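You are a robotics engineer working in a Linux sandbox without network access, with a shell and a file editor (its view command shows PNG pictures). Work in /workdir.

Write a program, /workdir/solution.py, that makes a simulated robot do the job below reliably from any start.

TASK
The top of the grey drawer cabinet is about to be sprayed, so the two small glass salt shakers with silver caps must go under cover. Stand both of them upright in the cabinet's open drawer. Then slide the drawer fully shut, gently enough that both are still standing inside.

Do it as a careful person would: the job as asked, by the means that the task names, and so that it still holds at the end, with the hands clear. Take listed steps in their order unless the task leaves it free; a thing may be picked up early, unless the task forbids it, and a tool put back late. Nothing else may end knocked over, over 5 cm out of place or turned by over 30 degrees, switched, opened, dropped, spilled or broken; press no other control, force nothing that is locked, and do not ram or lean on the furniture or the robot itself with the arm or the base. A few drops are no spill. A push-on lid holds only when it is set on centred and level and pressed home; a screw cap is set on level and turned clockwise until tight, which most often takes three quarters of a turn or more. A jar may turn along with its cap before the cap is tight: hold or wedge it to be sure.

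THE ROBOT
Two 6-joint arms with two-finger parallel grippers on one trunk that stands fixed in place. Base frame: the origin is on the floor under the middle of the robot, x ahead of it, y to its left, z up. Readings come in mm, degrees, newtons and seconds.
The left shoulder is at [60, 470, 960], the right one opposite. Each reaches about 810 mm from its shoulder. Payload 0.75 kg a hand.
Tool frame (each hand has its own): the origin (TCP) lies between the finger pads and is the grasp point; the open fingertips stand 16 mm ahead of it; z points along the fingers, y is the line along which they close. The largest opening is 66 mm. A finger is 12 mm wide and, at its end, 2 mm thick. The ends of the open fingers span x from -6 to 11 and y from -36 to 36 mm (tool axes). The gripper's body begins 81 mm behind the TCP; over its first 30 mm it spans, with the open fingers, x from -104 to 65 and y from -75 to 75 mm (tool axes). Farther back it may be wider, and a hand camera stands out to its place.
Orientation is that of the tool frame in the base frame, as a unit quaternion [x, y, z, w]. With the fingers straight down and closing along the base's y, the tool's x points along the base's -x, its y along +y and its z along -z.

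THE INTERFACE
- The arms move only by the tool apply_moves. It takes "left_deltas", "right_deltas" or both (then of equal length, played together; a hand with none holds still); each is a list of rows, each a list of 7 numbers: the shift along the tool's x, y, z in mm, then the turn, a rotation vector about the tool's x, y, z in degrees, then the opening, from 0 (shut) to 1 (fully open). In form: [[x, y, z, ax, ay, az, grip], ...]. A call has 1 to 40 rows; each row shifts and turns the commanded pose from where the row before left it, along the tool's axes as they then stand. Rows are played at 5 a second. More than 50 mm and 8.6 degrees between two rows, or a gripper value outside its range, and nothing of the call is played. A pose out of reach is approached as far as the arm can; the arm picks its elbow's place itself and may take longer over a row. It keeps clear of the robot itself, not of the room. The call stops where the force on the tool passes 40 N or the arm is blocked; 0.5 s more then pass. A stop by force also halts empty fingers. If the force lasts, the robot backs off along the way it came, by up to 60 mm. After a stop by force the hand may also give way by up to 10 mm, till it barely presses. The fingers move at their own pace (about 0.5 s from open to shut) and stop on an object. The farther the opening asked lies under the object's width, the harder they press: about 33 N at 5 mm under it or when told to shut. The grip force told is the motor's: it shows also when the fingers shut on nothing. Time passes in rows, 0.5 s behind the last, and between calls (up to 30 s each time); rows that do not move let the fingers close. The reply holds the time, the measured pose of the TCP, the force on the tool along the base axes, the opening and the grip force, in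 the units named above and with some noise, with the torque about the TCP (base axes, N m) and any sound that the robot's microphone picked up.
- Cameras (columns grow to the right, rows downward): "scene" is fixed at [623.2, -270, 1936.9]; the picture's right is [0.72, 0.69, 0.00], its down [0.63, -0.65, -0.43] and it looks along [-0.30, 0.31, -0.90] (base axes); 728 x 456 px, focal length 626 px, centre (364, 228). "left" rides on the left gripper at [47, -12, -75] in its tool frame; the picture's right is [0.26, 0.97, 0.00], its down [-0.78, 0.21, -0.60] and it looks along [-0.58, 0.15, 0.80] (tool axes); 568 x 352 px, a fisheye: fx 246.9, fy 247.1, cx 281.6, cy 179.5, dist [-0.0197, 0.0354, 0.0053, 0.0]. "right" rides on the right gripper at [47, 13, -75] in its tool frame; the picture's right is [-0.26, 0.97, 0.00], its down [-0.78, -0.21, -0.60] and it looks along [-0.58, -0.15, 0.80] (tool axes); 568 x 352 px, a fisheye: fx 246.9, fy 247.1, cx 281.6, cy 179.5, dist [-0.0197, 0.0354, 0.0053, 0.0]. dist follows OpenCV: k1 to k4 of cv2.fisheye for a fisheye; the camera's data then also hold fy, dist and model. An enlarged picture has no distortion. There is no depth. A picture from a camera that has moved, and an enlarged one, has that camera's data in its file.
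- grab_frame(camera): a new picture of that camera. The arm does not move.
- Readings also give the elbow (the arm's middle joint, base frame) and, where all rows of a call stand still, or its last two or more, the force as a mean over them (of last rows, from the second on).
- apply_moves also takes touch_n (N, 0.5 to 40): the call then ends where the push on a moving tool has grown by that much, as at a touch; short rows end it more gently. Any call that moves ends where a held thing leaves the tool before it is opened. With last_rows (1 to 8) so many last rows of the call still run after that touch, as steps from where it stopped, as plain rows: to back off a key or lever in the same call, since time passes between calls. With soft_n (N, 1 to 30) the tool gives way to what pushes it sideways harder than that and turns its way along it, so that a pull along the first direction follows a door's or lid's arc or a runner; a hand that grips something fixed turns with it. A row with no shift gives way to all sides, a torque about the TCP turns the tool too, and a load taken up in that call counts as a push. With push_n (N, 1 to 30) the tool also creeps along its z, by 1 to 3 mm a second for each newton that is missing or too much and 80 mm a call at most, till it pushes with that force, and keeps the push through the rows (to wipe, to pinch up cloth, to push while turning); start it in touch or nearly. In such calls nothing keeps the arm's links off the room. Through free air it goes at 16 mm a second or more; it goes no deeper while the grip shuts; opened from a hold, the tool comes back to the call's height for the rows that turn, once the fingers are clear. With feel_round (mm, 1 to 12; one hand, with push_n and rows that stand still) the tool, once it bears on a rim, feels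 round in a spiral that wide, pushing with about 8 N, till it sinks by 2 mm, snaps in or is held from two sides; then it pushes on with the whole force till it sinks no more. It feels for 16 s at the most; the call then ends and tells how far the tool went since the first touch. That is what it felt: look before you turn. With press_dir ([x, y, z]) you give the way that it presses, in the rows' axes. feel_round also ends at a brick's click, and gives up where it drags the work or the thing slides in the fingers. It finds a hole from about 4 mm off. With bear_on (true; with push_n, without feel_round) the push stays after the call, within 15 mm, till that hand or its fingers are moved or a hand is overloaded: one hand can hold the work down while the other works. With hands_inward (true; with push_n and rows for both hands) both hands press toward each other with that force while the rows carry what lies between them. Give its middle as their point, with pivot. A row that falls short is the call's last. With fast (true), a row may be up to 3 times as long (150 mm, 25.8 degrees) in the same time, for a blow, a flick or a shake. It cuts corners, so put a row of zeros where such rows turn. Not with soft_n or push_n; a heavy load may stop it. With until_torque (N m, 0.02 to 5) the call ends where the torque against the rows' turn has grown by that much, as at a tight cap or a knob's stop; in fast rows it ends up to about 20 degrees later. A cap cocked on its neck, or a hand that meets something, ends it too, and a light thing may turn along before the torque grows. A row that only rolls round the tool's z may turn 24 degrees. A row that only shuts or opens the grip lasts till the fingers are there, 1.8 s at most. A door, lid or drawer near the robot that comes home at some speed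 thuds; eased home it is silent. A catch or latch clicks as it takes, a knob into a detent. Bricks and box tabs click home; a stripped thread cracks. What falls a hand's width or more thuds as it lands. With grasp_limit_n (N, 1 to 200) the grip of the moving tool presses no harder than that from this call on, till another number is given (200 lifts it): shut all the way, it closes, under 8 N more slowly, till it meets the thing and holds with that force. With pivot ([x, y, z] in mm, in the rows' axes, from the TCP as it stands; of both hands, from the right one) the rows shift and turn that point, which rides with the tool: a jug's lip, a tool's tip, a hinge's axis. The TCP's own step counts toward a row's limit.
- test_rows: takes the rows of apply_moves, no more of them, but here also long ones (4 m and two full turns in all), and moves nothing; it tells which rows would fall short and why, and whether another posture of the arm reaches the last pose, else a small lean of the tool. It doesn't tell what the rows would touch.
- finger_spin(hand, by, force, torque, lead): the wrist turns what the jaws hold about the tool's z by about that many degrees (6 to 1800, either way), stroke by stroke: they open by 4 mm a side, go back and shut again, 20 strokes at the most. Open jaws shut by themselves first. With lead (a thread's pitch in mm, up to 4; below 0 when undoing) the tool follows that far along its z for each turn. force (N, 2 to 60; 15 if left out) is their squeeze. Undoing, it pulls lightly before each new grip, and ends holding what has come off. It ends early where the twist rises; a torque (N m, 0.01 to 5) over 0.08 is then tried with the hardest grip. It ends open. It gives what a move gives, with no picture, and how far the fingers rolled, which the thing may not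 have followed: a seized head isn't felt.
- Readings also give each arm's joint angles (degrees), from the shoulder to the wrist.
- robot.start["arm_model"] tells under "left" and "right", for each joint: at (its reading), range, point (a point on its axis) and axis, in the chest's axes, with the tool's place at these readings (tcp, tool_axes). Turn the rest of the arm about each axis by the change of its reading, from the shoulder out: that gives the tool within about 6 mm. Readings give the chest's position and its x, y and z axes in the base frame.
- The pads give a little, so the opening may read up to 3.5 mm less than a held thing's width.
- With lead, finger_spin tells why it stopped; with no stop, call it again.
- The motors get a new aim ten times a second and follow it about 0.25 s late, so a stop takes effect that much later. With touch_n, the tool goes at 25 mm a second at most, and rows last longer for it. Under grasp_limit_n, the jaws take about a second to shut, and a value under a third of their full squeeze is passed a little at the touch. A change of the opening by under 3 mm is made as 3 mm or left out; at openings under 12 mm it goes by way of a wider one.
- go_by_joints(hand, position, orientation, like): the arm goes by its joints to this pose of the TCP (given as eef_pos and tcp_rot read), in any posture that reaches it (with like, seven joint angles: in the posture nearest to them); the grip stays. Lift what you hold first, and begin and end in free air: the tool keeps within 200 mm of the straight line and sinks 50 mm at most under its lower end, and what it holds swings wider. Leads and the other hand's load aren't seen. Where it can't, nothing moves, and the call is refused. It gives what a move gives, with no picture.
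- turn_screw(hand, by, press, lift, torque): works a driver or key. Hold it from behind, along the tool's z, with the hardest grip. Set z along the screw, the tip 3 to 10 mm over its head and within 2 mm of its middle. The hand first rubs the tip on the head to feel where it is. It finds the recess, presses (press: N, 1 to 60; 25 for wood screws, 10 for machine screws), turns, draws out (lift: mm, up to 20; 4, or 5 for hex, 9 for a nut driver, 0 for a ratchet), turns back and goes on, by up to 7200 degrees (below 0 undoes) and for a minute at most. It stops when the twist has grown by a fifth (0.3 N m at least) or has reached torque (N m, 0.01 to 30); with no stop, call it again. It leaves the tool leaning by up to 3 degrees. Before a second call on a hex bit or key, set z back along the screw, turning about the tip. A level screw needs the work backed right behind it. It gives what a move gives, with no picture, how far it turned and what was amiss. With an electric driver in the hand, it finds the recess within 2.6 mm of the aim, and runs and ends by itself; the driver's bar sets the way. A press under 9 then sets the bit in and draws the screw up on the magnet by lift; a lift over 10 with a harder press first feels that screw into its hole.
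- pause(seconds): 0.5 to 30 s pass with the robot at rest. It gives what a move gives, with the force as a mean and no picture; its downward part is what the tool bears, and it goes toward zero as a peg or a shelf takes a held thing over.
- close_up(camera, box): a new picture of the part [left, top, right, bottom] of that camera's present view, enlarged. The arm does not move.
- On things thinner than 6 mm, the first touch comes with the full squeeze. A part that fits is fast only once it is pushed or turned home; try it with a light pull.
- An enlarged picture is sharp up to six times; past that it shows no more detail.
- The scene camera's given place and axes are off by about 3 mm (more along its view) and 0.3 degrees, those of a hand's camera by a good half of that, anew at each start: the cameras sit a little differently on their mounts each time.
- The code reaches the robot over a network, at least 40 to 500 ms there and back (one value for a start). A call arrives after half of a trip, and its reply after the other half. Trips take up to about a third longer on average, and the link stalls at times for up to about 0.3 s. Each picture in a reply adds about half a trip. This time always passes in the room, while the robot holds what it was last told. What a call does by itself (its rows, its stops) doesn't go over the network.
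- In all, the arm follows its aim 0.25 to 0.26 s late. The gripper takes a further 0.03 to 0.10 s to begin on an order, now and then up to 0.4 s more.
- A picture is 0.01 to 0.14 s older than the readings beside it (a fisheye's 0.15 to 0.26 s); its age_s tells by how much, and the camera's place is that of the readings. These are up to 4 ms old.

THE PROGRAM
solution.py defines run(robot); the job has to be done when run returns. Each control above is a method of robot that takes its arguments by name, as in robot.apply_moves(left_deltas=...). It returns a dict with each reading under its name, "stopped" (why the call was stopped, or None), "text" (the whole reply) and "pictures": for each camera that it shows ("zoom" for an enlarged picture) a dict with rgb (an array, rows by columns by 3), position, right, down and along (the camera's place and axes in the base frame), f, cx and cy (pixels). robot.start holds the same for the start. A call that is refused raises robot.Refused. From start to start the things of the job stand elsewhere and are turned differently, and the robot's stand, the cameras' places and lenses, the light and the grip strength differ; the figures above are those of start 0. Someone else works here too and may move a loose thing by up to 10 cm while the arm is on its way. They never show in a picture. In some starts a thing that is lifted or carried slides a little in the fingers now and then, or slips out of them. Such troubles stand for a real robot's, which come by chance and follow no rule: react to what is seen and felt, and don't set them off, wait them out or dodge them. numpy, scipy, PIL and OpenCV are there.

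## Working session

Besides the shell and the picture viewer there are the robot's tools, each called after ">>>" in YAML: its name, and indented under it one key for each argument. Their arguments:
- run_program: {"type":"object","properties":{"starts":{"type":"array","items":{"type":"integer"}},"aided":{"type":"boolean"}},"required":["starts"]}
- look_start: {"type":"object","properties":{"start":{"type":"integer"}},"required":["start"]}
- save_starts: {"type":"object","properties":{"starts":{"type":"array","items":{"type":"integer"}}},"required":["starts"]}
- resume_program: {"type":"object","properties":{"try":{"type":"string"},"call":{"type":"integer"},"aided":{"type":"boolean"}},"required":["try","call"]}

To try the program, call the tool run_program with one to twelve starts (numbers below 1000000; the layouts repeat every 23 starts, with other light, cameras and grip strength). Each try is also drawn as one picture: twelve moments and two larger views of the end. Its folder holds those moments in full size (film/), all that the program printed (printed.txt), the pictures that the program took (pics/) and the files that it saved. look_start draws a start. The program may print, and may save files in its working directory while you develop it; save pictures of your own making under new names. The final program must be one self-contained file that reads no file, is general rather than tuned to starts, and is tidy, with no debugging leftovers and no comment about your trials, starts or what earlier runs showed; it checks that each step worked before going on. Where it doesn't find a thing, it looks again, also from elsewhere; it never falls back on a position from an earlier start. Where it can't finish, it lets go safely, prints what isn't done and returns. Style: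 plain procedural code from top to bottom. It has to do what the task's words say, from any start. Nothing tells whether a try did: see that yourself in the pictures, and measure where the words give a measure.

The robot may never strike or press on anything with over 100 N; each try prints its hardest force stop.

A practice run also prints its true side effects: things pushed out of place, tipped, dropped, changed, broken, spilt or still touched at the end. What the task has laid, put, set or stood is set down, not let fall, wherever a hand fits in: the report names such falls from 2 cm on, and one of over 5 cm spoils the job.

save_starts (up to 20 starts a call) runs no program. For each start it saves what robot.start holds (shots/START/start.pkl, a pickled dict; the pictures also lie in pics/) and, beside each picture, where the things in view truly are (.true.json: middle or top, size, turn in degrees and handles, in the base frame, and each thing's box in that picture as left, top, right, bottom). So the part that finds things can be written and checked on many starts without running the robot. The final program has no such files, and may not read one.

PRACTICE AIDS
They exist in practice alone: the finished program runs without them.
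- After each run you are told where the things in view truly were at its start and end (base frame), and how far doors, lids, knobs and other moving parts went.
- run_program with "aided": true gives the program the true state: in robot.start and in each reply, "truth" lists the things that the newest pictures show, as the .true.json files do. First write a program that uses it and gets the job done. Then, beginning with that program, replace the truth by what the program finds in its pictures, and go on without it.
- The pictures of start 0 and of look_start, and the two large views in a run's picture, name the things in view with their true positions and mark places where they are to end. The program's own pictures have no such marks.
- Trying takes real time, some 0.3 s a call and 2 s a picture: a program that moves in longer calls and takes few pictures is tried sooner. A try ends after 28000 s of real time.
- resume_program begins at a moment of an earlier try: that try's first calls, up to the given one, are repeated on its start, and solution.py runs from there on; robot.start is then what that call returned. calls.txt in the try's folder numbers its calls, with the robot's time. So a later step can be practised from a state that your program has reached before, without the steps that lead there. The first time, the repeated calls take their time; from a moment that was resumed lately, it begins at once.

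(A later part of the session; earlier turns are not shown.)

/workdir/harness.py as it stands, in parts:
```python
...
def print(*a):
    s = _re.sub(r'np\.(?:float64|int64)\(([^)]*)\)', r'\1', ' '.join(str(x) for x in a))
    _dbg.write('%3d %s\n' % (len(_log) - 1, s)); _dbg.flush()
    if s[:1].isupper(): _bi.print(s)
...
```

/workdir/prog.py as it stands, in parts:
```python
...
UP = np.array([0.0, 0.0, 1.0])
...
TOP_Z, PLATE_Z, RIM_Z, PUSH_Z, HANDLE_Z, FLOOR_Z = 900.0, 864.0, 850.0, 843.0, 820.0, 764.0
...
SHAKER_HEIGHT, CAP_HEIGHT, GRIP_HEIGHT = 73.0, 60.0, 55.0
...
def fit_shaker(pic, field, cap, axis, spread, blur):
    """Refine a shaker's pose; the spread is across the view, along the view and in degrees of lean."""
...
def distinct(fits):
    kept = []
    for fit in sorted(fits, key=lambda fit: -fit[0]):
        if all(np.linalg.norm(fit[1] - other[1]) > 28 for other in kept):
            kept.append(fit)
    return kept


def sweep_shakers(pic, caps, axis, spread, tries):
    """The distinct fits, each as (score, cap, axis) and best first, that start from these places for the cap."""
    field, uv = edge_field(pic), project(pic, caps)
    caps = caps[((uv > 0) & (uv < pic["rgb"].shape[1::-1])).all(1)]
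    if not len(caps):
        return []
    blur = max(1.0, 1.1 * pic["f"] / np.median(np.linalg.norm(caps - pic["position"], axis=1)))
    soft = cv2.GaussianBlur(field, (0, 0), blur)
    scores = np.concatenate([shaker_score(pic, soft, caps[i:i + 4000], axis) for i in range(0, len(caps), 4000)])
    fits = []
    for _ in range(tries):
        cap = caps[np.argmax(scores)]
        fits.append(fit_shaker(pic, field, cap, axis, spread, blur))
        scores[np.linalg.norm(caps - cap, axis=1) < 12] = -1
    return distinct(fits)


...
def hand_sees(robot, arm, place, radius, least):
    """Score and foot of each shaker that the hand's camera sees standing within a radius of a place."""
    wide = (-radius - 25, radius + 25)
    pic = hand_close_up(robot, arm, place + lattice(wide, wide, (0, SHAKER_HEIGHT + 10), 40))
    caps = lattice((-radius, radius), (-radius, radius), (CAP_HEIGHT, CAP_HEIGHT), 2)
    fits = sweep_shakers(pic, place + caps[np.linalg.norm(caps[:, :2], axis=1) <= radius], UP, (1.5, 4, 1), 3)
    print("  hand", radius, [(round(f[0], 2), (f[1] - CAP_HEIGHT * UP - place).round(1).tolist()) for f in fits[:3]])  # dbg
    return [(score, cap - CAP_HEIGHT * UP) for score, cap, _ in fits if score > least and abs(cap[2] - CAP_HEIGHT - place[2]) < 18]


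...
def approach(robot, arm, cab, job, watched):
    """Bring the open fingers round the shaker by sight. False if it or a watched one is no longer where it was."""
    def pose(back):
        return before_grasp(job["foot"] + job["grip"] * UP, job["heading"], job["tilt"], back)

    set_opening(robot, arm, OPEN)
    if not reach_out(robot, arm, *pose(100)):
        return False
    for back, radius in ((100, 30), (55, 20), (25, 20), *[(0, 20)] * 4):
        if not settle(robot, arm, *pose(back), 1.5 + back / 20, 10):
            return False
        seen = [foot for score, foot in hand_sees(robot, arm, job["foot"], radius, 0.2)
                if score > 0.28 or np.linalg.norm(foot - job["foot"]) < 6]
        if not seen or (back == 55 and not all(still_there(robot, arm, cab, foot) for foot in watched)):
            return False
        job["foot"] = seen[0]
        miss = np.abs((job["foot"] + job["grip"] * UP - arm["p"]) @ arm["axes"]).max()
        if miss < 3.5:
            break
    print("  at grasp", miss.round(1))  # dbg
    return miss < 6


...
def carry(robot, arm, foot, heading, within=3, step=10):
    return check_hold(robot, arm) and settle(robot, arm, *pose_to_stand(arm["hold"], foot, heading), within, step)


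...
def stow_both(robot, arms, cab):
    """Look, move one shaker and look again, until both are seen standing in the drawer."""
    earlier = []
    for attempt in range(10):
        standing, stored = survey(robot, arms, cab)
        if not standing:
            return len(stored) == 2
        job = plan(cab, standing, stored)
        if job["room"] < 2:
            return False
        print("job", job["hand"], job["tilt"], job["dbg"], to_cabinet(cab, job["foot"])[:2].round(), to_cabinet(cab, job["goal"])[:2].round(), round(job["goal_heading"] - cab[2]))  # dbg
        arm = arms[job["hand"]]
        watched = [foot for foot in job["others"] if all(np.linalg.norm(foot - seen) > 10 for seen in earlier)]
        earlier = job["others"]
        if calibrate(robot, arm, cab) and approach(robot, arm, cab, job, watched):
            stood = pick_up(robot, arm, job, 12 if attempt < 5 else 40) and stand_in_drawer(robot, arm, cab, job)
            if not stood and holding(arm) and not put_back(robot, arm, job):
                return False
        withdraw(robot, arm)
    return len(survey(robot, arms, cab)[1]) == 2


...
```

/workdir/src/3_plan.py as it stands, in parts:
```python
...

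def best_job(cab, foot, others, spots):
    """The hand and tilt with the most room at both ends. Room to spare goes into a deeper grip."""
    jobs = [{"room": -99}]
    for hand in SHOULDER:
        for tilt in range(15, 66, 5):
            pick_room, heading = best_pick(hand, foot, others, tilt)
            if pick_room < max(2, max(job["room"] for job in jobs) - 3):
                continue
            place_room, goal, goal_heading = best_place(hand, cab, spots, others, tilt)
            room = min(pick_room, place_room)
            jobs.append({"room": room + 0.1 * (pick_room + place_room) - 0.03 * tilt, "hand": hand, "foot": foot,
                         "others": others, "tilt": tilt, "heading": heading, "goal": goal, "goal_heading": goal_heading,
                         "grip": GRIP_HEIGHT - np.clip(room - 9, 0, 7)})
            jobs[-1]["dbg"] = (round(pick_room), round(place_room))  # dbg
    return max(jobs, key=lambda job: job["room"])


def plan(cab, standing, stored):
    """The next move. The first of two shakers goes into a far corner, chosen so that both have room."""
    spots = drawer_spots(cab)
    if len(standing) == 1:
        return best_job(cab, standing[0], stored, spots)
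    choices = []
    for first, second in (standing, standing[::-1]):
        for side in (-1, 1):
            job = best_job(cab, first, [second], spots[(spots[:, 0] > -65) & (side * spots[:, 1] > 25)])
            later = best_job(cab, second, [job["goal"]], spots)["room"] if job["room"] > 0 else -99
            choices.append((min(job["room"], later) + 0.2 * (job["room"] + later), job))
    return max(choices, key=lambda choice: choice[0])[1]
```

```bash
cd /workdir && python - <<'E'
import re
def sub(path, old, new):
    s=open(path).read(); assert s.count(old)==1,(path,old,s.count(old)); open(path,'w').write(s.replace(old,new))
sub('src/2_vision.py','''        fits.append(fit_shaker(pic, field, cap, axis, spread, blur))
        scores[np.linalg.norm(caps - cap, axis=1) < 12] = -1
    return distinct(fits)''','''        fits.append(fit_shaker(pic, field, cap, axis, spread, blur))
        scores[np.linalg.norm(caps - cap, axis=1) < 12] = -1
    return distinct([fit for fit in fits if (np.abs(caps - fit[1]) < [5, 5, 18]).all(1).any()])''')
sub('src/2_vision.py','''best first, that start from these places for the cap."""''','''best first, that have the cap at one of these places."""''')
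sub('src/4_job.py','''if score > least and abs(cap[2] - CAP_HEIGHT - place[2]) < 18]''','''if score > least]''')
sub('src/4_job.py','''((100, 30), (55, 20), (25, 20), *[(0, 20)] * 4)''','''((100, 25), (55, 15), (25, 10), *[(0, 10)] * 4)''')
sub('src/4_job.py','''        job["foot"] = seen[0]
''','''        job["foot"] = min(seen, key=lambda foot: np.linalg.norm(foot - job["foot"]))
''')
sub('src/4_job.py','''    earlier = []
    for attempt in range(10):''','''    tried = []
    for attempt in range(10):''')
sub('src/4_job.py','''plan(cab, standing, stored)''','''plan(cab, standing, stored, tried)''')
sub('src/4_job.py','''        watched = [foot for foot in job["others"] if all(np.linalg.norm(foot - seen) > 10 for seen in earlier)]
        earlier = job["others"]
''','''        earlier = tried[-1]["others"] if tried else []
        watched = [foot for foot in job["others"] if all(np.linalg.norm(foot - seen) > 10 for seen in earlier)]
        tried.append(job)
''')
sub('src/3_plan.py','''def best_job(cab, foot, others, spots):
    """The hand and tilt with the most room at both ends. Room to spare goes into a deeper grip."""
    jobs = [{"room": -99}]
''','''def best_job(cab, foot, others, spots, tried):
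    """The hand and tilt with the most room at both ends, rather not one that has failed. Spare room deepens the grip."""
    failed = [(job["hand"], job["tilt"]) for job in tried if np.linalg.norm(job["foot"] - foot) < 20]
    jobs = [{"room": -99}]
''')
sub('src/3_plan.py','''            jobs.append({"room": room + 0.1 * (pick_room + place_room) - 0.03 * tilt, "hand": hand, "foot": foot,
                         "others": others, "tilt": tilt, "heading": heading, "goal": goal, "goal_heading": goal_heading,
                         "grip": GRIP_HEIGHT - np.clip(room - 9, 0, 7)})''','''            bonus = 0.1 * (pick_room + place_room) - 0.03 * tilt - 2 * failed.count((hand, tilt))
            jobs.append({"room": room + bonus, "hand": hand, "foot": foot, "others": others, "tilt": tilt, "heading": heading,
                         "goal": goal, "goal_heading": goal_heading, "grip": GRIP_HEIGHT - np.clip(room - 9, 0, 7)})''')
sub('src/3_plan.py','def plan(cab, standing, stored):','def plan(cab, standing, stored, tried):')
sub('src/3_plan.py','best_job(cab, standing[0], stored, spots)','best_job(cab, standing[0], stored, spots, tried)')
sub('src/3_plan.py','(side * spots[:, 1] > 25)])','(side * spots[:, 1] > 25)], tried)')
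sub('src/3_plan.py','[job["goal"]], spots)["room"]','[job["goal"]], spots, tried)["room"]')
E
cat > build.sh <<'E'
#!/bin/sh
cd /workdir; cat src/[0-9]*.py > prog.py
if [ "$1" = final ]; then grep -v '# dbg$' prog.py > solution.py; else cat prog.py harness.py $1 > solution.py; fi
E
sed -i 's/plan(cab,\([^)]*\))/plan(cab,\1,[])/' t1.py t16.py; cat t1.py t16.py; ./build.sh; cat dev.py | head -60
```

```text
from dev import *; from prog import *
import time
def cabof(i):
    o,R,S=truth(i); e=o+233*R[:,0]; return np.array([e[0],e[1],bearing(R[:,0]),200]),[np.array([s[0],s[1],900.]) for s in S]
if __name__=='__main__':
  for i in range(23):
    cab,st=cabof(i); stored=[]
    t=time.time(); out=''
    for k in range(2):
        pl=plan(cab,st,stored,[]); st=[s for s in st if s is not pl['foot']]; stored.append(pl['goal'])
        ax=tool_axes(pl['heading'],pl['tilt']); P=hand_outline(pl['hand'],66)@ax.T+pl['foot']+55*UP
        out+=' | %s t%d %s goal %s %.0f bottle %.0f'%(pl['hand'][0],pl['tilt'],pl['dbg'],to_cabinet(cab,pl['goal'])[:2].round(),pl['goal_heading']-cab[2],np.linalg.norm((to_cabinet(cab,P)-[268,-279,0])[:,:2],axis=1).min())
    print(i,out,round(time.time()-t,1))
import sys
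from t1 import *
np.set_printoptions(suppress=True,linewidth=200,precision=0)
rng=np.random.default_rng(int(sys.argv[1]))
def moved(cab,s,others):
    while True:
        a=rng.uniform(0,6.283); n=s+rng.uniform(40,100)*np.array([np.cos(a),np.sin(a),0]); c=to_cabinet(cab,n)
        if 20<c[0]<300 and abs(c[1])<320 and all(np.linalg.norm(n-o)>50 for o in others) and np.linalg.norm(c[:2]-[166,-180])>65 and np.linalg.norm(c[:2]-[147,198])>60 and np.linalg.norm(c[:2]-[268,-279])>80: return n
bad=0;N=0
for i in range(23):
  for when in (0,1):
    cab,st=cabof(i); stored=[]; out=''; low=False; N+=1
    for k in range(2):
        if k==when:
            j=rng.integers(len(st)); st[j]=moved(cab,st[j],[s for m,s in enumerate(st) if m!=j])
        pl=plan(cab,st,stored,[])
        if pl['room']<3: out+=' | NONE %s %s'%(round(pl['room']),[(to_cabinet(cab,s)[:2],[round(np.linalg.norm((s-SHOULDER[h])[:2])) for h in SHOULDER]) for s in st]); low=True; bad+=1; break
        st=[s for s in st if s is not pl['foot']]; stored.append(pl['goal'])
        ax=tool_axes(pl['heading'],pl['tilt']); P=hand_outline(pl['hand'],66)@ax.T+pl['foot']+55*UP
        bot=np.linalg.norm((to_cabinet(cab,P)-[268,-279,0])[:,:2],axis=1).min()
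        out+=' | %s t%d %s at %s %d goal %s %.0f bottle %.0f'%(pl['hand'][0],pl['tilt'],pl['dbg'],to_cabinet(cab,pl['foot'])[:2],np.linalg.norm((pl['foot']-SHOULDER[pl['hand']])[:2]),to_cabinet(cab,pl['goal'])[:2].round(),pl['goal_heading']-cab[2],bot)
        low|=min(pl['dbg'])<9 or bot<100
    if low: print(i,when,out,flush=True)
print(bad,N)
import numpy as np, pickle, json, cv2
def truth(i):
    d=json.load(open(f'/workdir/shots/{i}/pics/000_scene.true.json'))['things']
    return tr(d)
def tr(d):
    dr=[t for t in d if t['name']=='tart tins drawer'][0]
    a=-np.array(dr['axis']); a/=np.linalg.norm(a); b=np.array([-a[1],a[0],0]); h=np.array(dr['handles'][0]); h[2]=0
    h=h-a*(200-dr['now'])
    return h,np.array([a,b,[0,0,1.]]).T,[np.array(t['centre']) for t in d if t['name']=='salt shaker']
def start(i): return pickle.load(open(f'/workdir/shots/{i}/start.pkl','rb'))
def proj(c,P):
    Q=(np.asarray(P,float)-c['position'])@np.array([c['right'],c['down'],c['along']]).T
    if c.get('model')=='fisheye':
        r=np.hypot(Q[...,0],Q[...,1])+1e-9; t=np.arctan2(r,Q[...,2]); k=c['dist']
        s=t*(1+k[0]*t**2+k[1]*t**4+k[2]*t**6+k[3]*t**8)/r
    else: s=1/Q[...,2]
    return np.stack([c['cx']+c['f']*s*Q[...,0],c['cy']+c.get('fy',c['f'])*s*Q[...,1]],-1)
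def ray(c,uv):
    d=np.array([(uv[0]-c['cx'])/c['f'],(uv[1]-c['cy'])/c.get('fy',c['f']),1.])
    d=d@np.array([c['right'],c['down'],c['along']]); return d/np.linalg.norm(d)
def grid(ims,n,name,scale=1):
    ims=[cv2.resize(i,None,fx=scale,fy=scale,interpolation=cv2.INTER_AREA if scale<1 else cv2.INTER_CUBIC) for i in ims]
    H=max(i.shape[0] for i in ims); W=max(i.shape[1] for i in ims)
    ims=[np.pad(i if i.ndim==3 else np.dstack([i]*3),((0,H-i.shape[0]),(0,W-i.shape[1]),(0,0))) for i in ims]
    while len(ims)%n: ims.append(np.zeros_like(ims[0]))
    cv2.imwrite(name,np.vstack([np.hstack(ims[j:j+n]) for j in range(0,len(ims),n)])[...,::-1])
```

```bash
cd /workdir && cat > force1.py <<'E'


# ---- forced fallbacks ----
_n = {}
def _count(k):
    _n[k] = _n.get(k, 0) + 1; return _n[k]
_fit_cabinet, _scene_sees, _pick_up, _stand, _looks = fit_cabinet, scene_sees, pick_up, stand_in_drawer, looks_shut
def fit_cabinet(pic):
    s, c = _fit_cabinet(pic)
    print('FORCED cabinet', round(s, 2), c.round(1))
    return (0 if _count('cab') < 3 else s), c
def scene_sees(*a):
    r = _scene_sees(*a)
    return [] if _count('scene') <= 8 else r
def pick_up(robot, arm, job, slack):
    r = _pick_up(robot, arm, job, slack)
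    return r and _count('pick') > 1
def stand_in_drawer(robot, arm, cab, job):
    if _count('stand') > 1: return _stand(robot, arm, cab, job)
    goal, heading = job["goal"], job["goal_heading"]
    carry(robot, arm, goal + (TOP_Z + job["lift"] - FLOOR_Z) * UP, heading, 25, 16)
    for height in (150, 105, 40):
        carry(robot, arm, goal + height * UP, heading)
    return False
def looks_shut(robot, cab):
    return _looks(robot, cab) and _count('shut') > 1
E
./build.sh force1.py
```

```text
(no output)
```

>>> run_program:
  starts: [4,1,10,17]
  aided: true

```text
start 4: the program ran to its end; ended at 658 s after 336 calls; force stops 0; side effects: none; picture: runs/015_start4/film.png
truly, at the start (base frame, mm): salt shaker middle [533.0, -189.0, 936.0], turned 95.0 degrees; tart tins drawer inside top [432.0, -100.0, 764.0], turned -90.0 degrees; salt shaker middle [674.0, -184.0, 936.0], turned -37.0 degrees; tart tins drawer middle [378.0, -100.0, 796.0], slid to 200.0 (shut 0.0, open 228.0); tart tin middle [619.0, 97.0, 910.0], turned -91.0 degrees; nozzles drawer middle [578.0, 119.0, 796.0], slid to 0.0 (shut 0.0, open 228.0); sponge middle [640.0, -280.0, 916.0]; dariole molds drawer middle [578.0, -319.0, 796.0], slid to 0.0 (shut 0.0, open 228.0)
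truly, at the end (base frame, mm): salt shaker middle [574.0, -52.0, 800.0], turned 155.0 degrees; tart tins drawer middle [578.0, -100.0, 796.0], slid to -0.0 (shut 0.0, open 228.0)
truly, parts that move: tart tins drawer slides from 0 (shut) to 228 (open) mm: 200 at the start, -0 to 200 on the way, -0 at the end; nozzles drawer slides from 0 (shut) to 228 (open) mm: 0 at the start, 0 to 0 on the way, 0 at the end; dariole molds drawer slides from 0 (shut) to 228 (open) mm: 0 at the start, 0 to 0 on the way, 0 at the end; egg cups drawer slides from 0 (shut) to 228 (open) mm: 0 at the start, 0 to 0 on the way, 0 at the end; napkin rings drawer slides from 0 (shut) to 228 (open) mm: 0 at the start, 0 to 0 on the way, 0 at the end; measuring cups drawer slides from 0 (shut) to 228 (open) mm: 0 at the start, 0 to 0 on the way, 0 at the end; descaler spray trigger turns from 0 (shut) to 24 (open) degrees: -0 at the start, -0 to -0 on the way, -0 at the end; card stands drawer slides from 0 (shut) to 228 (open) mm: 0 at the start, 0 to 0 on the way, 0 at the end
FORCED cabinet 0.4 [470.9 -99.9   0.1 201.5]
FORCED cabinet 0.39 [470.8 -99.8   0.1 201.4]
FORCED cabinet 0.39 [470.8 -99.9   0.1 201.7]
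Done: both shakers stand in the drawer and it is shut.

start 1: the program ran to its end; ended at 510 s after 301 calls; force stops 0; side effects: none; picture: runs/015_start1/film.png
truly, at the start (base frame, mm): salt shaker middle [494.0, -7.0, 936.0], turned -38.0 degrees; tart tins drawer inside top [433.0, 150.0, 764.0], turned -90.0 degrees; salt shaker middle [691.0, 223.0, 936.0], turned 151.0 degrees; tart tins drawer middle [378.0, 150.0, 796.0], slid to 200.0 (shut 0.0, open 228.0); tart tin middle [620.0, 347.0, 910.0], turned -91.0 degrees; nozzles drawer middle [578.0, 369.0, 796.0], slid to 0.0 (shut 0.0, open 228.0)
truly, at the end (base frame, mm): salt shaker middle [581.0, 106.0, 800.0], turned -80.0 degrees; salt shaker middle [618.0, 183.0, 800.0], turned 173.0 degrees; tart tins drawer middle [578.0, 150.0, 796.0], slid to -0.0 (shut 0.0, open 228.0)
truly, parts that move: tart tins drawer slides from 0 (shut) to 228 (open) mm: 200 at the start, -0 to 200 on the way, -0 at the end; nozzles drawer slides from 0 (shut) to 228 (open) mm: 0 at the start, 0 to 0 on the way, 0 at the end; pourers drawer slides from 0 (shut) to 228 (open) mm: 0 at the start, 0 to 0 on the way, 0 at the end; dariole molds drawer slides from 0 (shut) to 228 (open) mm: 0 at the start, 0 to 0 on the way, 0 at the end; napkin rings drawer slides from 0 (shut) to 228 (open) mm: 0 at the start, 0 to 0 on the way, 0 at the end; descaler spray trigger turns from 0 (shut) to 24 (open) degrees: -0 at the start, -0 to -0 on the way, -0 at the end; egg cups drawer slides from 0 (shut) to 228 (open) mm: 0 at the start, 0 to 0 on the way, 0 at the end; measuring cups drawer slides from 0 (shut) to 228 (open) mm: 0 at the start, 0 to 0 on the way, 0 at the end
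FORCED cabinet 0.51 [468.  149.5  -0.  201. ]
FORCED cabinet 0.5 [468.  149.5   0.  200.9]
FORCED cabinet 0.5 [468.  149.5  -0.  201. ]
STOP 106 stow_both/pick_up/pick_up/rise/move_away/<genexpr>/move/play/send stopped in row 5 (left hand): the held thing left the tool; the commanded pose is now the measured one
Done: both shakers stand in the drawer and it is shut.

start 10: the program ran to its end; ended at 589 s after 327 calls; force stops 0; side effects: none; picture: runs/015_start10/film.png
truly, at the start (base frame, mm): salt shaker middle [526.0, 25.0, 936.0], turned 63.0 degrees; tart tins drawer inside top [433.0, 200.0, 764.0], turned -90.0 degrees; salt shaker middle [661.0, 218.0, 936.0], turned 112.0 degrees; tart tins drawer middle [378.0, 200.0, 796.0], slid to 200.0 (shut 0.0, open 228.0); tart tin middle [620.0, 397.0, 910.0], turned -91.0 degrees; nozzles drawer middle [578.0, 419.0, 796.0], slid to 0.0 (shut 0.0, open 228.0)
truly, at the end (base frame, mm): salt shaker middle [610.0, 236.0, 800.0], turned 155.0 degrees; salt shaker middle [568.0, 157.0, 800.0], turned 49.0 degrees; tart tins drawer middle [578.0, 200.0, 796.0], slid to -0.0 (shut 0.0, open 228.0); tart tin middle [620.0, 397.0, 910.0], turned -91.0 degrees
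truly, parts that move: tart tins drawer slides from 0 (shut) to 228 (open) mm: 200 at the start, -0 to 200 on the way, -0 at the end; nozzles drawer slides from 0 (shut) to 228 (open) mm: 0 at the start, 0 to 0 on the way, 0 at the end; pourers drawer slides from 0 (shut) to 228 (open) mm: 0 at the start, 0 to 0 on the way, 0 at the end; dariole molds drawer slides from 0 (shut) to 228 (open) mm: 0 at the start, 0 to 0 on the way, 0 at the end; napkin rings drawer slides from 0 (shut) to 228 (open) mm: 0 at the start, 0 to 0 on the way, 0 at the end; descaler spray trigger turns from 0 (shut) to 24 (open) degrees: -0 at the start, -0 to -0 on the way, -0 at the end; egg cups drawer slides from 0 (shut) to 228 (open) mm: 0 at the start, 0 to 0 on the way, 0 at the end; card stands drawer slides from 0 (shut) to 228 (open) mm: 0 at the start, 0 to 0 on the way, 0 at the end
FORCED cabinet 0.5 [466.  205.2  -0.1 199.2]
FORCED cabinet 0.49 [465.8 205.2  -0.1 199. ]
FORCED cabinet 0.49 [466.  205.1  -0.1 199.3]
Done: both shakers stand in the drawer and it is shut.

start 17: the program ran to its end; ended at 610 s after 315 calls; force stops 0; side effects: salt shaker was dropped, not set down; salt shaker was let fall 7 cm into its place; picture: runs/015_start17/film.png
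truly, at the start (base frame, mm): salt shaker middle [479.0, -346.0, 936.0], turned -21.0 degrees; tart tins drawer inside top [412.0, -200.0, 764.0], turned -135.0 degrees; salt shaker middle [619.0, -318.0, 936.0], turned 38.0 degrees; tart tins drawer middle [374.0, -161.0, 796.0], slid to 200.0 (shut 0.0, open 228.0); descaler spray trigger middle [404.0, -643.0, 1102.0], turned to -0.0 degrees (shut 0.0, open 24.0); descaler spray bottle middle [432.0, -615.0, 1028.0], turned 45.0 degrees; sponge middle [431.0, -474.0, 916.0]; dariole molds drawer middle [360.0, -458.0, 796.0], slid to 0.0 (shut 0.0, open 228.0)
truly, at the end (base frame, mm): tart tins drawer middle [515.0, -303.0, 796.0], slid to -0.0 (shut 0.0, open 228.0); descaler spray trigger middle [404.0, -643.0, 1102.0], turned to -0.0 degrees (shut 0.0, open 24.0); descaler spray bottle middle [432.0, -615.0, 1028.0], turned 45.0 degrees; sponge middle [431.0, -474.0, 916.0]; dariole molds drawer middle [360.0, -458.0, 796.0], slid to 0.0 (shut 0.0, open 228.0)
truly, parts that move: tart tins drawer slides from 0 (shut) to 228 (open) mm: 200 at the start, -0 to 200 on the way, -0 at the end; descaler spray trigger turns from 0 (shut) to 24 (open) degrees: -0 at the start, -0 to -0 on the way, -0 at the end; dariole molds drawer slides from 0 (shut) to 228 (open) mm: 0 at the start, 0 to 0 on the way, 0 at the end; egg cups drawer slides from 0 (shut) to 228 (open) mm: 0 at the start, 0 to 0 on the way, 0 at the end; napkin rings drawer slides from 0 (shut) to 228 (open) mm: 0 at the start, 0 to 0 on the way, 0 at the end; nozzles drawer slides from 0 (shut) to 228 (open) mm: 0 at the start, 0 to 0 on the way, 0 at the end; pourers drawer slides from 0 (shut) to 228 (open) mm: 0 at the start, 0 to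 0 on the way, 0 at the end; measuring cups drawer slides from 0 (shut) to 228 (open) mm: 0 at the start, 0 to 0 on the way, 0 at the end
FORCED cabinet 0.48 [ 442.4 -231.1  -45.   201. ]
FORCED cabinet 0.48 [ 442.4 -231.1  -45.   201.1]
FORCED cabinet 0.48 [ 442.4 -231.2  -45.   201. ]
STOP 165 stow_both/pick_up/pick_up/rise/move_away/<genexpr>/move/play/send stopped in row 5 (right hand): the held thing left the tool; the commanded pose is now the measured one
Done: both shakers stand in the drawer and it is shut.
```

```bash
cd /workdir && python an.py 015; grep -v "scene\|feel" runs/015_start17/dbg.txt | cut -c1-170 | sed -n 20,120p
```

```text
== 1
     3 FORCED cabinet 0.51 [468.  149.5  -0.  201. ]
     6 FORCED cabinet 0.5 [468.  149.5   0.  200.9]
     9 FORCED cabinet 0.5 [468.  149.5  -0.  201. ]
    51 job left 45 (14, 22) [235.  73.] [-52.  35.] 30
    89 job left 40 (14, 23) [218.  71.] [-52.  35.] 40
   106 STOP 106 stow_both/pick_up/pick_up/rise/move_away/<genexpr>/move/play/send stopped in row 5 (left hand): the held thing left the tool; the commanded pose is now the measured one
   107 empty 0.0 [664. 236. 998.]
   111 MOVED to [206.  75.] in stow_both/survey/measure_drawer hand dist 558 [array([  21., -157.]), array([218.,  73.])]
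   115 job left 40 (19, 23) [206.  75.] [-52.  35.] 40
   147 held z 979 err [-8.5 -5.9 -8.8] tilt 5
   162 job left 45 (17, 22) [202.  73.] [-52.  35.] 30
   191 held z 839 err [-4.9 -2.8 -0.2] tilt 1
   199 held z 800 err [-5.3 -3.1 -0.5] tilt 1
   209 job left 30 (13, 15) [  22. -157.] [-92. -45.] -90
   241 held z 841 err [-3.4  2.   1.3] tilt 1
   251 held z 800 err [-4.   1.5  1.7] tilt 0
   end [(array([-92., -44., 800.]), 0), (array([-55.,  33., 800.]), 0)]
== 4
     3 FORCED cabinet 0.4 [470.9 -99.9   0.1 201.5]
     6 FORCED cabinet 0.39 [470.8 -99.8   0.1 201.4]
     9 FORCED cabinet 0.39 [470.8 -99.9   0.1 201.7]
    51 job right 45 (15, 22) [207. -83.] [-52. -35.] -30
    59   there False
    67 job right 50 (15, 20) [201. -84.] [-52. -35.] -30
   114 job right 45 (15, 22) [206. -80.] [-52. -35.] -30
   148 slid [4.3 7.  3.3 1.8] 1041.0
   148 held z 1025 err [-0.5  2.8 -7.8] tilt 1
   175 job right 45 (15, 22) [206. -79.] [-52. -35.] -30
   210 held z 839 err [-1.6  2.6 -0.1] tilt 0
   220 held z 800 err [-1.1  2.4  0.2] tilt 0
   230 job right 20 (22, 20) [ 60. -89.] [-102.   45.] 90
   239   there False
   247 job right 15 (20, 23) [ 60. -89.] [-102.   45.] 90
   278 held z 842 err [ 0.1 -0.7  0.7] tilt 0
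   288 held z 800 err [ 1.  -0.5  1.6] tilt 0
   end [(array([-99.,  48., 800.]), 0), (array([-51., -33., 800.]), 0)]
== 10
     3 FORCED cabinet 0.5 [466.  205.2  -0.1 199.2]
     6 FORCED cabinet 0.49 [465.8 205.2  -0.1 199. ]
     9 FORCED cabinet 0.49 [466.  205.1  -0.1 199.3]
    47 job left 40 (19, 23) [207.  16.] [-52.  35.] 40
   51 MOVED to [128.   9.] in stow_both/approach/hand_sees/hand_close_up hand dist 103 [array([  53., -175.]), array([188.,  18.])]
    59 job left 35 (21, 23) [  52. -176.] [-61.  35.] 50
   104 job left 35 (21, 23) [  54. -176.] [-61.  35.] 50
   149 job left 40 (19, 23) [  55. -177.] [-52.  35.] 40
   163 slid [ 6.2 13.3  2.7  1.7] 988.0
   163 held z 964 err [ -5.5  -1.5 -12.2] tilt 0
   190 job left 35 (20, 23) [  56. -179.] [-61.  35.] 50
   217 held z 839 err [-4.5  1.1 -1. ] tilt 1
   226 held z 800 err [-5.2  0.7 -1.6] tilt 0
   236 job left 25 (22, 16) [127.   8.] [-100.  -45.] -90
   269 held z 844 err [-4.1  3.6  3. ] tilt 0
   279 held z 800 err [-4.1  3.8  2.5] tilt 0
   end [(array([-63.,  36., 800.]), 0), (array([-105.,  -43.,  800.]), 0)]
== 17
     3 FORCED cabinet 0.48 [ 442.4 -231.1  -45.   201. ]
     6 FORCED cabinet 0.48 [ 442.4 -231.1  -45.   201.1]
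     9 FORCED cabinet 0.48 [ 442.4 -231.2  -45.   201. ]
    54 job right 15 (22, 23) [119. -52.] [-62.  15.] 10
    95 job right 30 (22, 16) [190.  64.] [-42. -35.] -30
   146 job right 35 (19, 19) [192.  66.] [-52.  35.] 30
   165 STOP 165 stow_both/pick_up/pick_up/rise/move_away/<genexpr>/move/play/send stopped in row 5 (right hand): the held thing left the tool; the commanded pose is now the measured one
   166 empty 0.0 [ 625. -317. 1045.]
   170 MOVED to [189.8  90.5] in stow_both/survey/measure_drawer hand dist 339 [array([109.9, -55.9]), array([189.1,  62.9])]
   174 job right 35 (19, 19) [190.  92.] [-52.  35.] 30
   210 held z 842 err [-2.5 -0.6  0.9] tilt 1
   219 held z 800 err [-2.4 -0.4  1.4] tilt 0
   229 job right 15 (22, 20) [112. -51.] [-92. -25.] -30
   256 held z 843 err [-4.2  5.2  2.7] tilt 1
   266 held z 800 err [-3.   5.2  2.8] tilt 1
   end [(array([-94.4, -18.4, 800. ]), 0), (array([-52.7,  34.6, 800. ]), 0)]
 42   hand 85 [(0.28, [-41.1, -20.6, -2.7]), (0.26, [19.7, 69.8, 4.5])]
 43   hand 12 [(0.27, [1.6, -2.1, -0.8])]
 44   hand 12 [(0.29, [3.7, 9.7, 0.4])]
 45   hand 85 [(0.34, [-79.4, 6.5, -0.2]), (0.27, [64.3, 35.5, 0.8]), (0.24, [-61.7, -17.4, 2.7])]
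 46   hand 12 [(0.39, [1.1, -0.8, 0.1])]
 47   hand 12 [(0.31, [-5.0, 1.4, 1.3])]
 48   hand 12 [(0.28, [0.5, 11.9, 2.2])]
 49   hand 85 [(0.32, [-22.5, -49.3, 1.1]), (0.21, [-24.1, -11.5, 2.7])]
 50   hand 12 [(0.3, [-5.4, 2.2, 1.7])]
 51   hand 85 [(0.12, [-1.4, -24.6, 2.6]), (0.12, [-68.7, -26.3, -2.4])]
 52   hand 85 [(0.21, [-77.0, -26.2, -1.1]), (0.16, [9.4, 63.0, 6.8])]
 53   hand 85 [(0.17, [-87.5, -11.7, -1.1]), (0.14, [31.2, 66.4, 0.2])]
 54 job right 15 (22, 23) [119. -52.] [-62.  15.] 10
 58   hand 25 [(0.59, [-6.3, 0.7, -2.7])]
 60   hand 15 [(0.55, [-0.6, 0.7, 0.2])]
 62   hand 10 [(0.46, [0.1, 0.7, -0.6])]
 69   hand 10 [(0.42, [1.0, 0.1, -1.0])]
 69   at grasp 1.2
 71   hold 0.3 [ 0.6 -0.   1.7 -0.2] 0.3 [ 0.6  0.   1.8 -0.1] 33.5
 73   hold 0.27 [ 0.4 -0.1  1.7  0. ] 0.3 [ 1.6 -3.   0.2  0.5] 33.5
 75   hold 0.32 [ 0.9 -3.2  0.3  0.4] 0.32 [ 0.9 -3.2  0.3  0.4] 33.5
 76   hold 0.32 [ 0.1 -1.8  0.2  0.4] 0.32 [ 0.1 -1.8  0.2  0.4] 33.5
 91   drawer 201.0 0.48 0.48
 95 job right 30 (22, 16) [190.  64.] [-42. -35.] -30
 99   hand 25 [(0.52, [4.4, -1.8, -5.8])]
101   hand 15 [(0.41, [-0.8, 0.9, 0.5])]
102   there True
104   hand 10 [(0.38, [-0.7, 0.3, 0.6])]
106   hand 10 [(0.35, [-0.5, -0.2, 0.6])]
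106   at grasp 0.6
108   hold 0.24 [ 0.9  0.2  2.7 -0.4] 0.24 [ 1.   0.2  2.7 -0.4] 31.4
110   hold 0.22 [-0.1  0.1  3.1 -0.3] 0.22 [ 0.  -0.   3.1 -0.3] 31.4
112   hold 0.27 [0.  0.  3.2 0.1] 0.27 [ 0.   0.   3.2 -0.1] 31.4
114   hold 0.25 [0.1 0.  3.  0. ] 0.25 [0.  0.1 3.  0. ] 31.4
115   hold 0.26 [-0.2  0.   3.   0.2] 0.26 [-0.2  0.1  3.   0.2] 31.4
117   hold 0.27 [ 1.2 -0.7  2.6  0.9] 0.27 [ 1.2 -0.7  2.6  0.9] 31.4
120   hold 0.27 [ 2.1 -1.8  0.   0.3] 0.29 [ 3.  -3.7 -0.8  0.6] 30.9
122   hold 0.3 [ 1.4 -2.4 -1.1  0.7] 0.3 [ 1.4 -2.4 -1.1  0.7] 30.9
125   hold 0.23 [0.3 1.7 0.5 0.2] 0.26 [ 1.7 -2.  -1.6  0.5] 30.6
127   hold 0.28 [ 0.1  1.7  2.4 -0.9] 0.28 [ 0.1  1.7  2.4 -0.8] 30.6
142   drawer 201.0 0.48 0.48
146 job right 35 (19, 19) [192.  66.] [-52.  35.] 30
150   hand 25 [(0.44, [0.8, -1.3, -4.7])]
152   hand 15 [(0.45, [-1.3, 0.5, 1.6])]
154   hand 10 [(0.38, [-0.3, 0.3, 0.3])]
156   hand 10 [(0.37, [1.9, 1.7, -1.6])]
158   hand 10 [(0.38, [-2.3, -1.2, 1.3])]
158   at grasp 2.6
160   hold 0.22 [-0.   2.3  4.1 -0.6] 0.22 [ 0.   2.2  3.9 -0.6] 30.2
162   hold 0.24 [ 0.2  0.2  3.1 -0.7] 0.24 [-0.3  1.2  4.1 -0.7] 30.2
164   hold 0.26 [-0.6  0.5  3.6 -0.4] 0.27 [-0.6  0.6  3.9 -0.4] 30.2
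165 STOP 165 stow_both/pick_up/pick_up/rise/move_away/<genexpr>/move/play/send stopped in row 5 (right hand): the held thing left the tool; the commanded pose is now the 
166 empty 0.0 [ 625. -317. 1045.]
170   drawer 201.0 0.48 0.48
174 job right 35 (19, 19) [190.  92.] [-52.  35.] 30
178   hand 25 [(0.42, [0.3, -1.3, -3.9])]
180   hand 15 [(0.4, [1.9, 2.8, -2.8])]
182   hand 10 [(0.42, [-2.9, -1.5, 3.2])]
189   hand 10 [(0.39, [2.1, 1.5, -1.9])]
191   hand 10 [(0.35, [-0.3, -0.0, 0.5])]
191   at grasp 0.5
193   hold 0.26 [-0.  -0.1  3.7 -0.9] 0.26 [ 0.1 -0.3  3.5 -0.8] 31.8
195   hold 0.25 [ 0.3 -0.1  3.4 -0.7] 0.25 [ 0.3 -0.1  3.4 -0.7] 31.8
197   hold 0.28 [ 0.8 -2.3  1.9 -0.7] 0.28 [ 0.9 -2.7  1.5 -0.6] 31.8
199   hold 0.27 [-0.1  0.7  3.1 -0.8] 0.27 [-0.1  0.7  3.1 -0.7] 31.8
200   hold 0.28 [-0.2  0.4  3.2 -0.8] 0.28 [-0.2  0.4  3.2 -0.8] 31.8
202   hold 0.27 [-0.1  0.6  3.7  0.5] 0.27 [-0.1  0.6  3.8  0.5] 31.6
205   hold 0.29 [ 0.8  1.4  3.3 -0.5] 0.29 [ 0.8  1.4  3.3 -0.5] 31.6
208   hold 0.3 [ 1.3 -2.2  1.5  0.3] 0.3 [ 1.8 -3.3  0.7  0.6] 31.6
210   hold 0.33 [-0.5  0.9  3.3  0.6] 0.33 [-0.5  1.   3.4  0.6] 31.6
218   stood at [-50.3  35.2 762.1] True
219   hold 0.31 [-0.7  0.1  3.   0.5] 0.31 [-0.7  0.1  3.   0.5] 31.6
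225   drawer 201.0 0.48 0.48
229 job right 15 (22, 20) [112. -51.] [-92. -25.] -30
233   hand 25 [(0.63, [2.3, -2.7, -1.9])]
235   hand 15 [(0.59, [-0.8, 0.9, 0.7])]
236   there True
238   hand 10 [(0.49, [-0.8, -0.1, 1.0])]
240   hand 10 [(0.44, [1.7, 0.6, -2.6])]
240   at grasp 1.7
242   hold 0.32 [-0.7 -0.4  1.6  0.3] 0.32 [-0.7 -0.3  1.5  0.3] 33.3
244   hold 0.33 [-0.3 -0.3  1.7  0.2] 0.33 [-0.3 -0.4  1.6  0.2] 33.3
245   hold 0.32 [-0.4 -0.8  1.6  0.2] 0.32 [-0.4 -0.8  1.7  0.2] 33.3
247   hold 0.28 [0.6 2.3 0.4 1.7] 0.28 [0.5 2.5 0.6 1.6] 32.7
250   hold 0.27 [0.3 2.7 1.  1.6] 0.27 [0.3 2.7 1.  1.6] 32.7
253   hold 0.33 [-0.3  1.3  0.8  1.4] 0.33 [-0.3  1.4  0.9  1.4] 32.7
256   hold 0.34 [0.2 0.1 1.1 1.8] 0.33 [-0.2  0.8  1.3  1.7] 32.7
265   stood at [-91.3 -23.4 760.7] True
266   hold 0.33 [-0.1 -0.   1.   1.6] 0.33 [-0.2  0.1  1.1  1.6] 32.7
273   drawer 201.0 0.48 0.48
277 push right (20.0, 20, 40)
292   tip [ -6.6   0.9 844.3]
296 shut [-0.25 -0.25 -0.2   0.29  0.59  0.69  0.7   0.63  0.44 -0.08 -0.25]
296 push right (20.0, 20, 40)
311   tip [ -6.9   1.9 842.7]
315 shut [-0.25 -0.25 -0.2   0.3   0.59  0.69  0.7   0.63  0.44 -0.08 -0.25]
315 Done: both shakers stand in the drawer and it is shut.
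```

View /workdir/runs/015_start17/film.png

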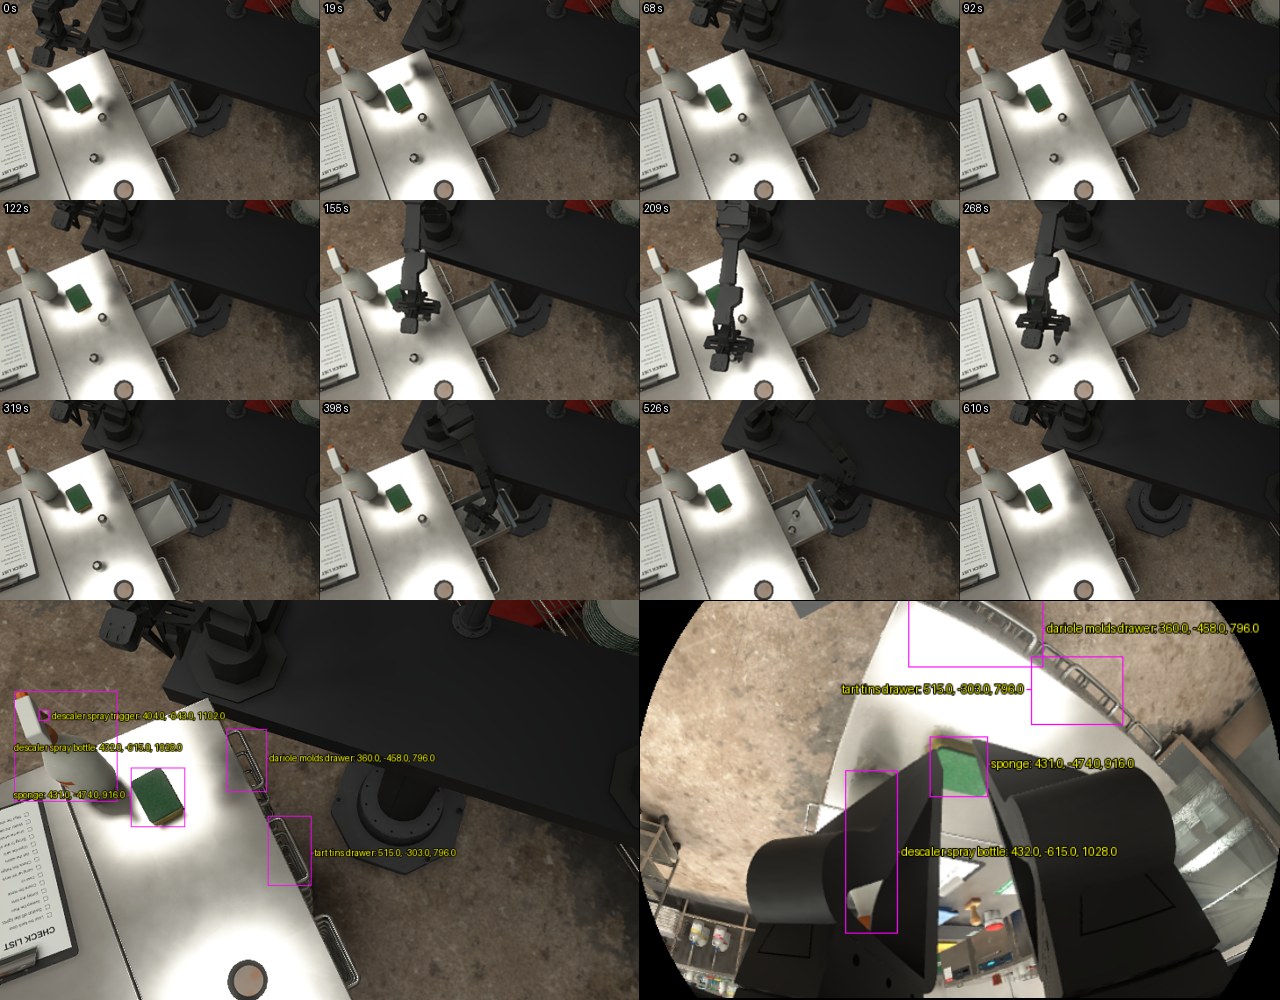

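```bash
cd /workdir && ls runs/015_start17 runs | head -100; grep -l "left the tool" runs/*/dbg.txt; grep -h -A1 "left the tool" runs/*/dbg.txt | cut -c1-150; grep -h "empty" runs/*/dbg.txt
```

```text
runs:
003_start0
004_start1
004_start21
004_start8
005_start13
006_start13
007_start13
007_start31
008_start2
008_start5
009_start0
009_start1
009_start15
009_start4
009_start5
009_start6
010_start2
010_start5
011_start1
011_start2
011_start3
011_start4
011_start6
011_start7
011_start8
011_start9
012_start10
012_start11
012_start12
012_start14
012_start16
012_start17
012_start18
012_start19
012_start20
012_start22
013_start23
013_start24
013_start27
013_start28
013_start29
013_start33
013_start36
013_start37
014_start24
014_start25
014_start26
014_start37
014_start39
014_start4
015_start1
015_start10
015_start17
015_start4

runs/015_start17:
calls.txt
dbg.txt
film
film.png
log.pkl
pics
printed.txt
solution.py
runs/012_start17/dbg.txt
runs/013_start37/dbg.txt
runs/014_start25/dbg.txt
runs/015_start1/dbg.txt
runs/015_start17/dbg.txt
 32 STOP 32 stow/move/play/send stopped in row 6 (right hand): the held thing left the tool; the commanded pose is now the measured one
 32   EMPTY 0.0
--
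 32 STOP 32 stow_both/pick_up/move_away/<genexpr>/move/play/send stopped in row 4 (left hand): the held thing left the tool; the commanded pose is now
 33 STOP 33 stow_both/pick_up/move_away/<genexpr>/move/play/send stopped in row 1 (left hand): the held thing left the tool; the commanded pose is now
 34 empty 0.0 [635. 156. 986.]
--
 97 STOP 97 stow_both/stand_in_drawer/carry/settle/move/play/send stopped in row 6 (left hand): the held thing left the tool; the commanded pose is no
101   drawer 201.0 0.49 0.49
--
106 STOP 106 stow_both/pick_up/pick_up/rise/move_away/<genexpr>/move/play/send stopped in row 5 (left hand): the held thing left the tool; the command
107 empty 0.0 [664. 236. 998.]
--
165 STOP 165 stow_both/pick_up/pick_up/rise/move_away/<genexpr>/move/play/send stopped in row 5 (right hand): the held thing left the tool; the comman
166 empty 0.0 [ 625. -317. 1045.]
 34 empty 0.0 [635. 156. 986.]
107 empty 0.0 [664. 236. 998.]
166 empty 0.0 [ 625. -317. 1045.]
```

```bash
cd /workdir && cat t14.py; python t14.py 015 17 158 171; python - <<'E'
import pickle
L=pickle.load(open('runs/015_start17/log.pkl','rb'))
print(L[165][2]['text']); print(L[166][2]['text'])
E
```

```text
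import sys
from dev import *; from runs import *; from prog import *
np.set_printoptions(suppress=True,linewidth=200,precision=1)
run_,st_,a,b=sys.argv[1],int(sys.argv[2]),int(sys.argv[3]),int(sys.argv[4])
L=pickle.load(open(f'runs/{run_}_start{st_}/log.pkl','rb'))
for k in range(a,b):
    l=L[k]; r=l[2]; arm=(l[4] or {}).get('arm')
    if l[0]=='apply_moves':
        h=arm['hand']; rows=l[1][h+'_deltas']
        print(k,l[3][-40:],len(rows),'t',r['t'],np.array(r[h+'_eef_pos']),'q',np.array(r[h+'_joint angles'])[[0,1,3,4,5,6]],'F',np.array(r[h+'_contact_force']),'aim0',arm['aim'][:3],'w',r[h+'_grip_width'])
        if r['stopped']: print(r['text'][:300])
    else: print(k,l[0],[(np.array(t['centre']),t['tilt']) for t in r.get('truth') or [] if t['name']=='salt shaker'])
print(arm and arm['errors'])
158 close_up [(array([ 484., -345.,  936.]), 0), (array([ 622., -319.,  936.]), 0)]
159 ow_both/pick_up/pick_up/set_opening/send 4 t 300.1 [ 627.3 -307.3  943.7] q [ 11.4  29.5  76.3  19.6  45.  -42.8] F [-10.5  -2.6   1. ] aim0 [11.3 40.6 65.4] w 30.2
160 close_up [(array([ 484., -345.,  936.]), 0), (array([ 623., -320.,  937.]), 0)]
161 /rise/move_away/<genexpr>/move/play/send 7 t 303.2 [ 624.4 -307.1  963. ] q [ 11.5  29.6  71.5  17.4  52.2 -39.5] F [-2.  -0.6 -9.2] aim0 [11.3 40.6 65.4] w 30.2
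162 close_up [(array([ 484., -345.,  936.]), 0), (array([ 620., -318.,  956.]), 3)]
163 /rise/move_away/<genexpr>/move/play/send 7 t 306.4 [ 624.5 -308.1 1008.5] q [ 11.5  28.3  64.6  15.5  60.1 -36.4] F [-1.6  0.5 -9.4] aim0 [11.3 38.5 59.9] w 30.2
164 close_up [(array([ 484., -345.,  936.]), 0), (array([ 619., -318., 1003.]), 3)]
165 /rise/move_away/<genexpr>/move/play/send 6 t 309.6 [ 625.7 -309.1 1041.7] q [ 11.5  28.1  58.7  14.3  65.5 -33.8] F [-11.3  -0.8  -5.5] aim0 [11.3 37.2 53.4] w 0.0
t: 309.6
left_eef_pos: [178.1, 618.0, 1134.0]
left_tcp_rot: [-0.43, 0.898, 0.041, 0.084]
left_contact_force: [-0.9, 0.5, -1.2]
left_ft_torque: [0.04, 0.05, -0.01]
left_grip_width: 66.0
left_gripper_force: 0.0
left_joint angles: [-51.4, -36.9, 0.0, 108.5, 0.0, 97.7, -0.2]
left_elbow: [-23.2, 366.0, 1
166 /rise/move_away/<genexpr>/move/play/send 2 t 310.9 [ 624.6 -308.7 1043.7] q [ 11.5  28.2  58.2  14.5  66.1 -34. ] F [-17.1  -3.6  -9.3] aim0 [11.5 39.4 47.4] w 0.0
167 stow_both/withdraw/set_opening/send 4 t 312.9 [ 625.  -309.5 1044. ] q [ 11.5  28.2  58.2  14.2  66.1 -34. ] F [-10.8  -1.8  -5.6] aim0 [11.5 39.5 46.6] w 47.9
168 hdraw/move_away/<genexpr>/move/play/send 2 t 314.2 [ 625.1 -309.5 1044.2] q [ 11.5  28.2  58.1  14.2  66.2 -34. ] F [-8.9 -1.6 -6.1] aim0 [11.5 39.5 46.6] w 47.9
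169 /withdraw/park/<genexpr>/swing/play/send 20 t 319.1 [ 240.6 -470.2 1138.4] q [ -0.7 -39.8 109.5   0.6  97.2   0. ] F [4.2 1.  4.5] aim0 [11.5 39.5 46.6] w 47.9
170 grab_frame [(array([ 484., -345.,  936.]), 0), (array([ 639., -299.,  936.]), 0)]
[-1.1  0.9 -0.6  3.2 -1.   1.6 -6.9 -8.   2.5]
t: 309.6
left_eef_pos: [178.1, 618.0, 1134.0]
left_tcp_rot: [-0.43, 0.898, 0.041, 0.084]
left_contact_force: [-0.9, 0.5, -1.2]
left_ft_torque: [0.04, 0.05, -0.01]
left_grip_width: 66.0
left_gripper_force: 0.0
left_joint angles: [-51.4, -36.9, 0.0, 108.5, 0.0, 97.7, -0.2]
left_elbow: [-23.2, 366.0, 1235.9]
right_eef_pos: [625.7, -309.1, 1041.7]
right_tcp_rot: [-0.349, 0.898, 0.075, 0.257]
right_contact_force: [-11.3, -0.8, -5.5]
right_ft_torque: [0.03, -0.46, -0.1]
right_grip_width: 0.0
right_gripper_force: 16.9
right_joint angles: [11.5, 28.1, 0.0, 58.7, 14.3, 65.5, -33.8]
right_elbow: [250.0, -430.7, 1195.9]
right joints allow a turn about the tool's z of: [210.0, -140.0]
chest position: [0.1, 0.0, 960.0]
chest axes: [[1.0, 0.0, 0.0], [0.0, 1.0, 0.0], [0.0, 0.0, 1.0]]
stopped in row 5 (right hand): the held thing left the tool; the commanded pose is now the measured one
t: 310.9
left_eef_pos: [178.1, 618.0, 1134.0]
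left_tcp_rot: [-0.43, 0.898, 0.041, 0.084]
left_contact_force: [-0.5, -0.1, -0.3]
left_ft_torque: [0.04, -0.03, 0.01]
left_grip_width: 66.0
left_gripper_force: 0.0
left_joint angles: [-51.4, -36.9, 0.0, 108.5, 0.0, 97.7, -0.2]
left_elbow: [-23.2, 366.0, 1235.9]
right_eef_pos: [624.6, -308.7, 1043.7]
right_tcp_rot: [-0.352, 0.897, 0.076, 0.256]
right_contact_force: [-17.1, -3.6, -9.3]
right_ft_torque: [-0.02, -0.44, -0.14]
right_grip_width: 0.0
right_gripper_force: 17.3
right_joint angles: [11.5, 28.2, 0.0, 58.2, 14.5, 66.1, -34.0]
right_elbow: [250.0, -430.7, 1195.9]
right joints allow a turn about the tool's z of: [210.0, -140.0]
chest position: [0.1, 0.0, 960.0]
chest axes: [[1.0, 0.0, 0.0], [0.0, 1.0, 0.0], [0.0, 0.0, 1.0]]
```

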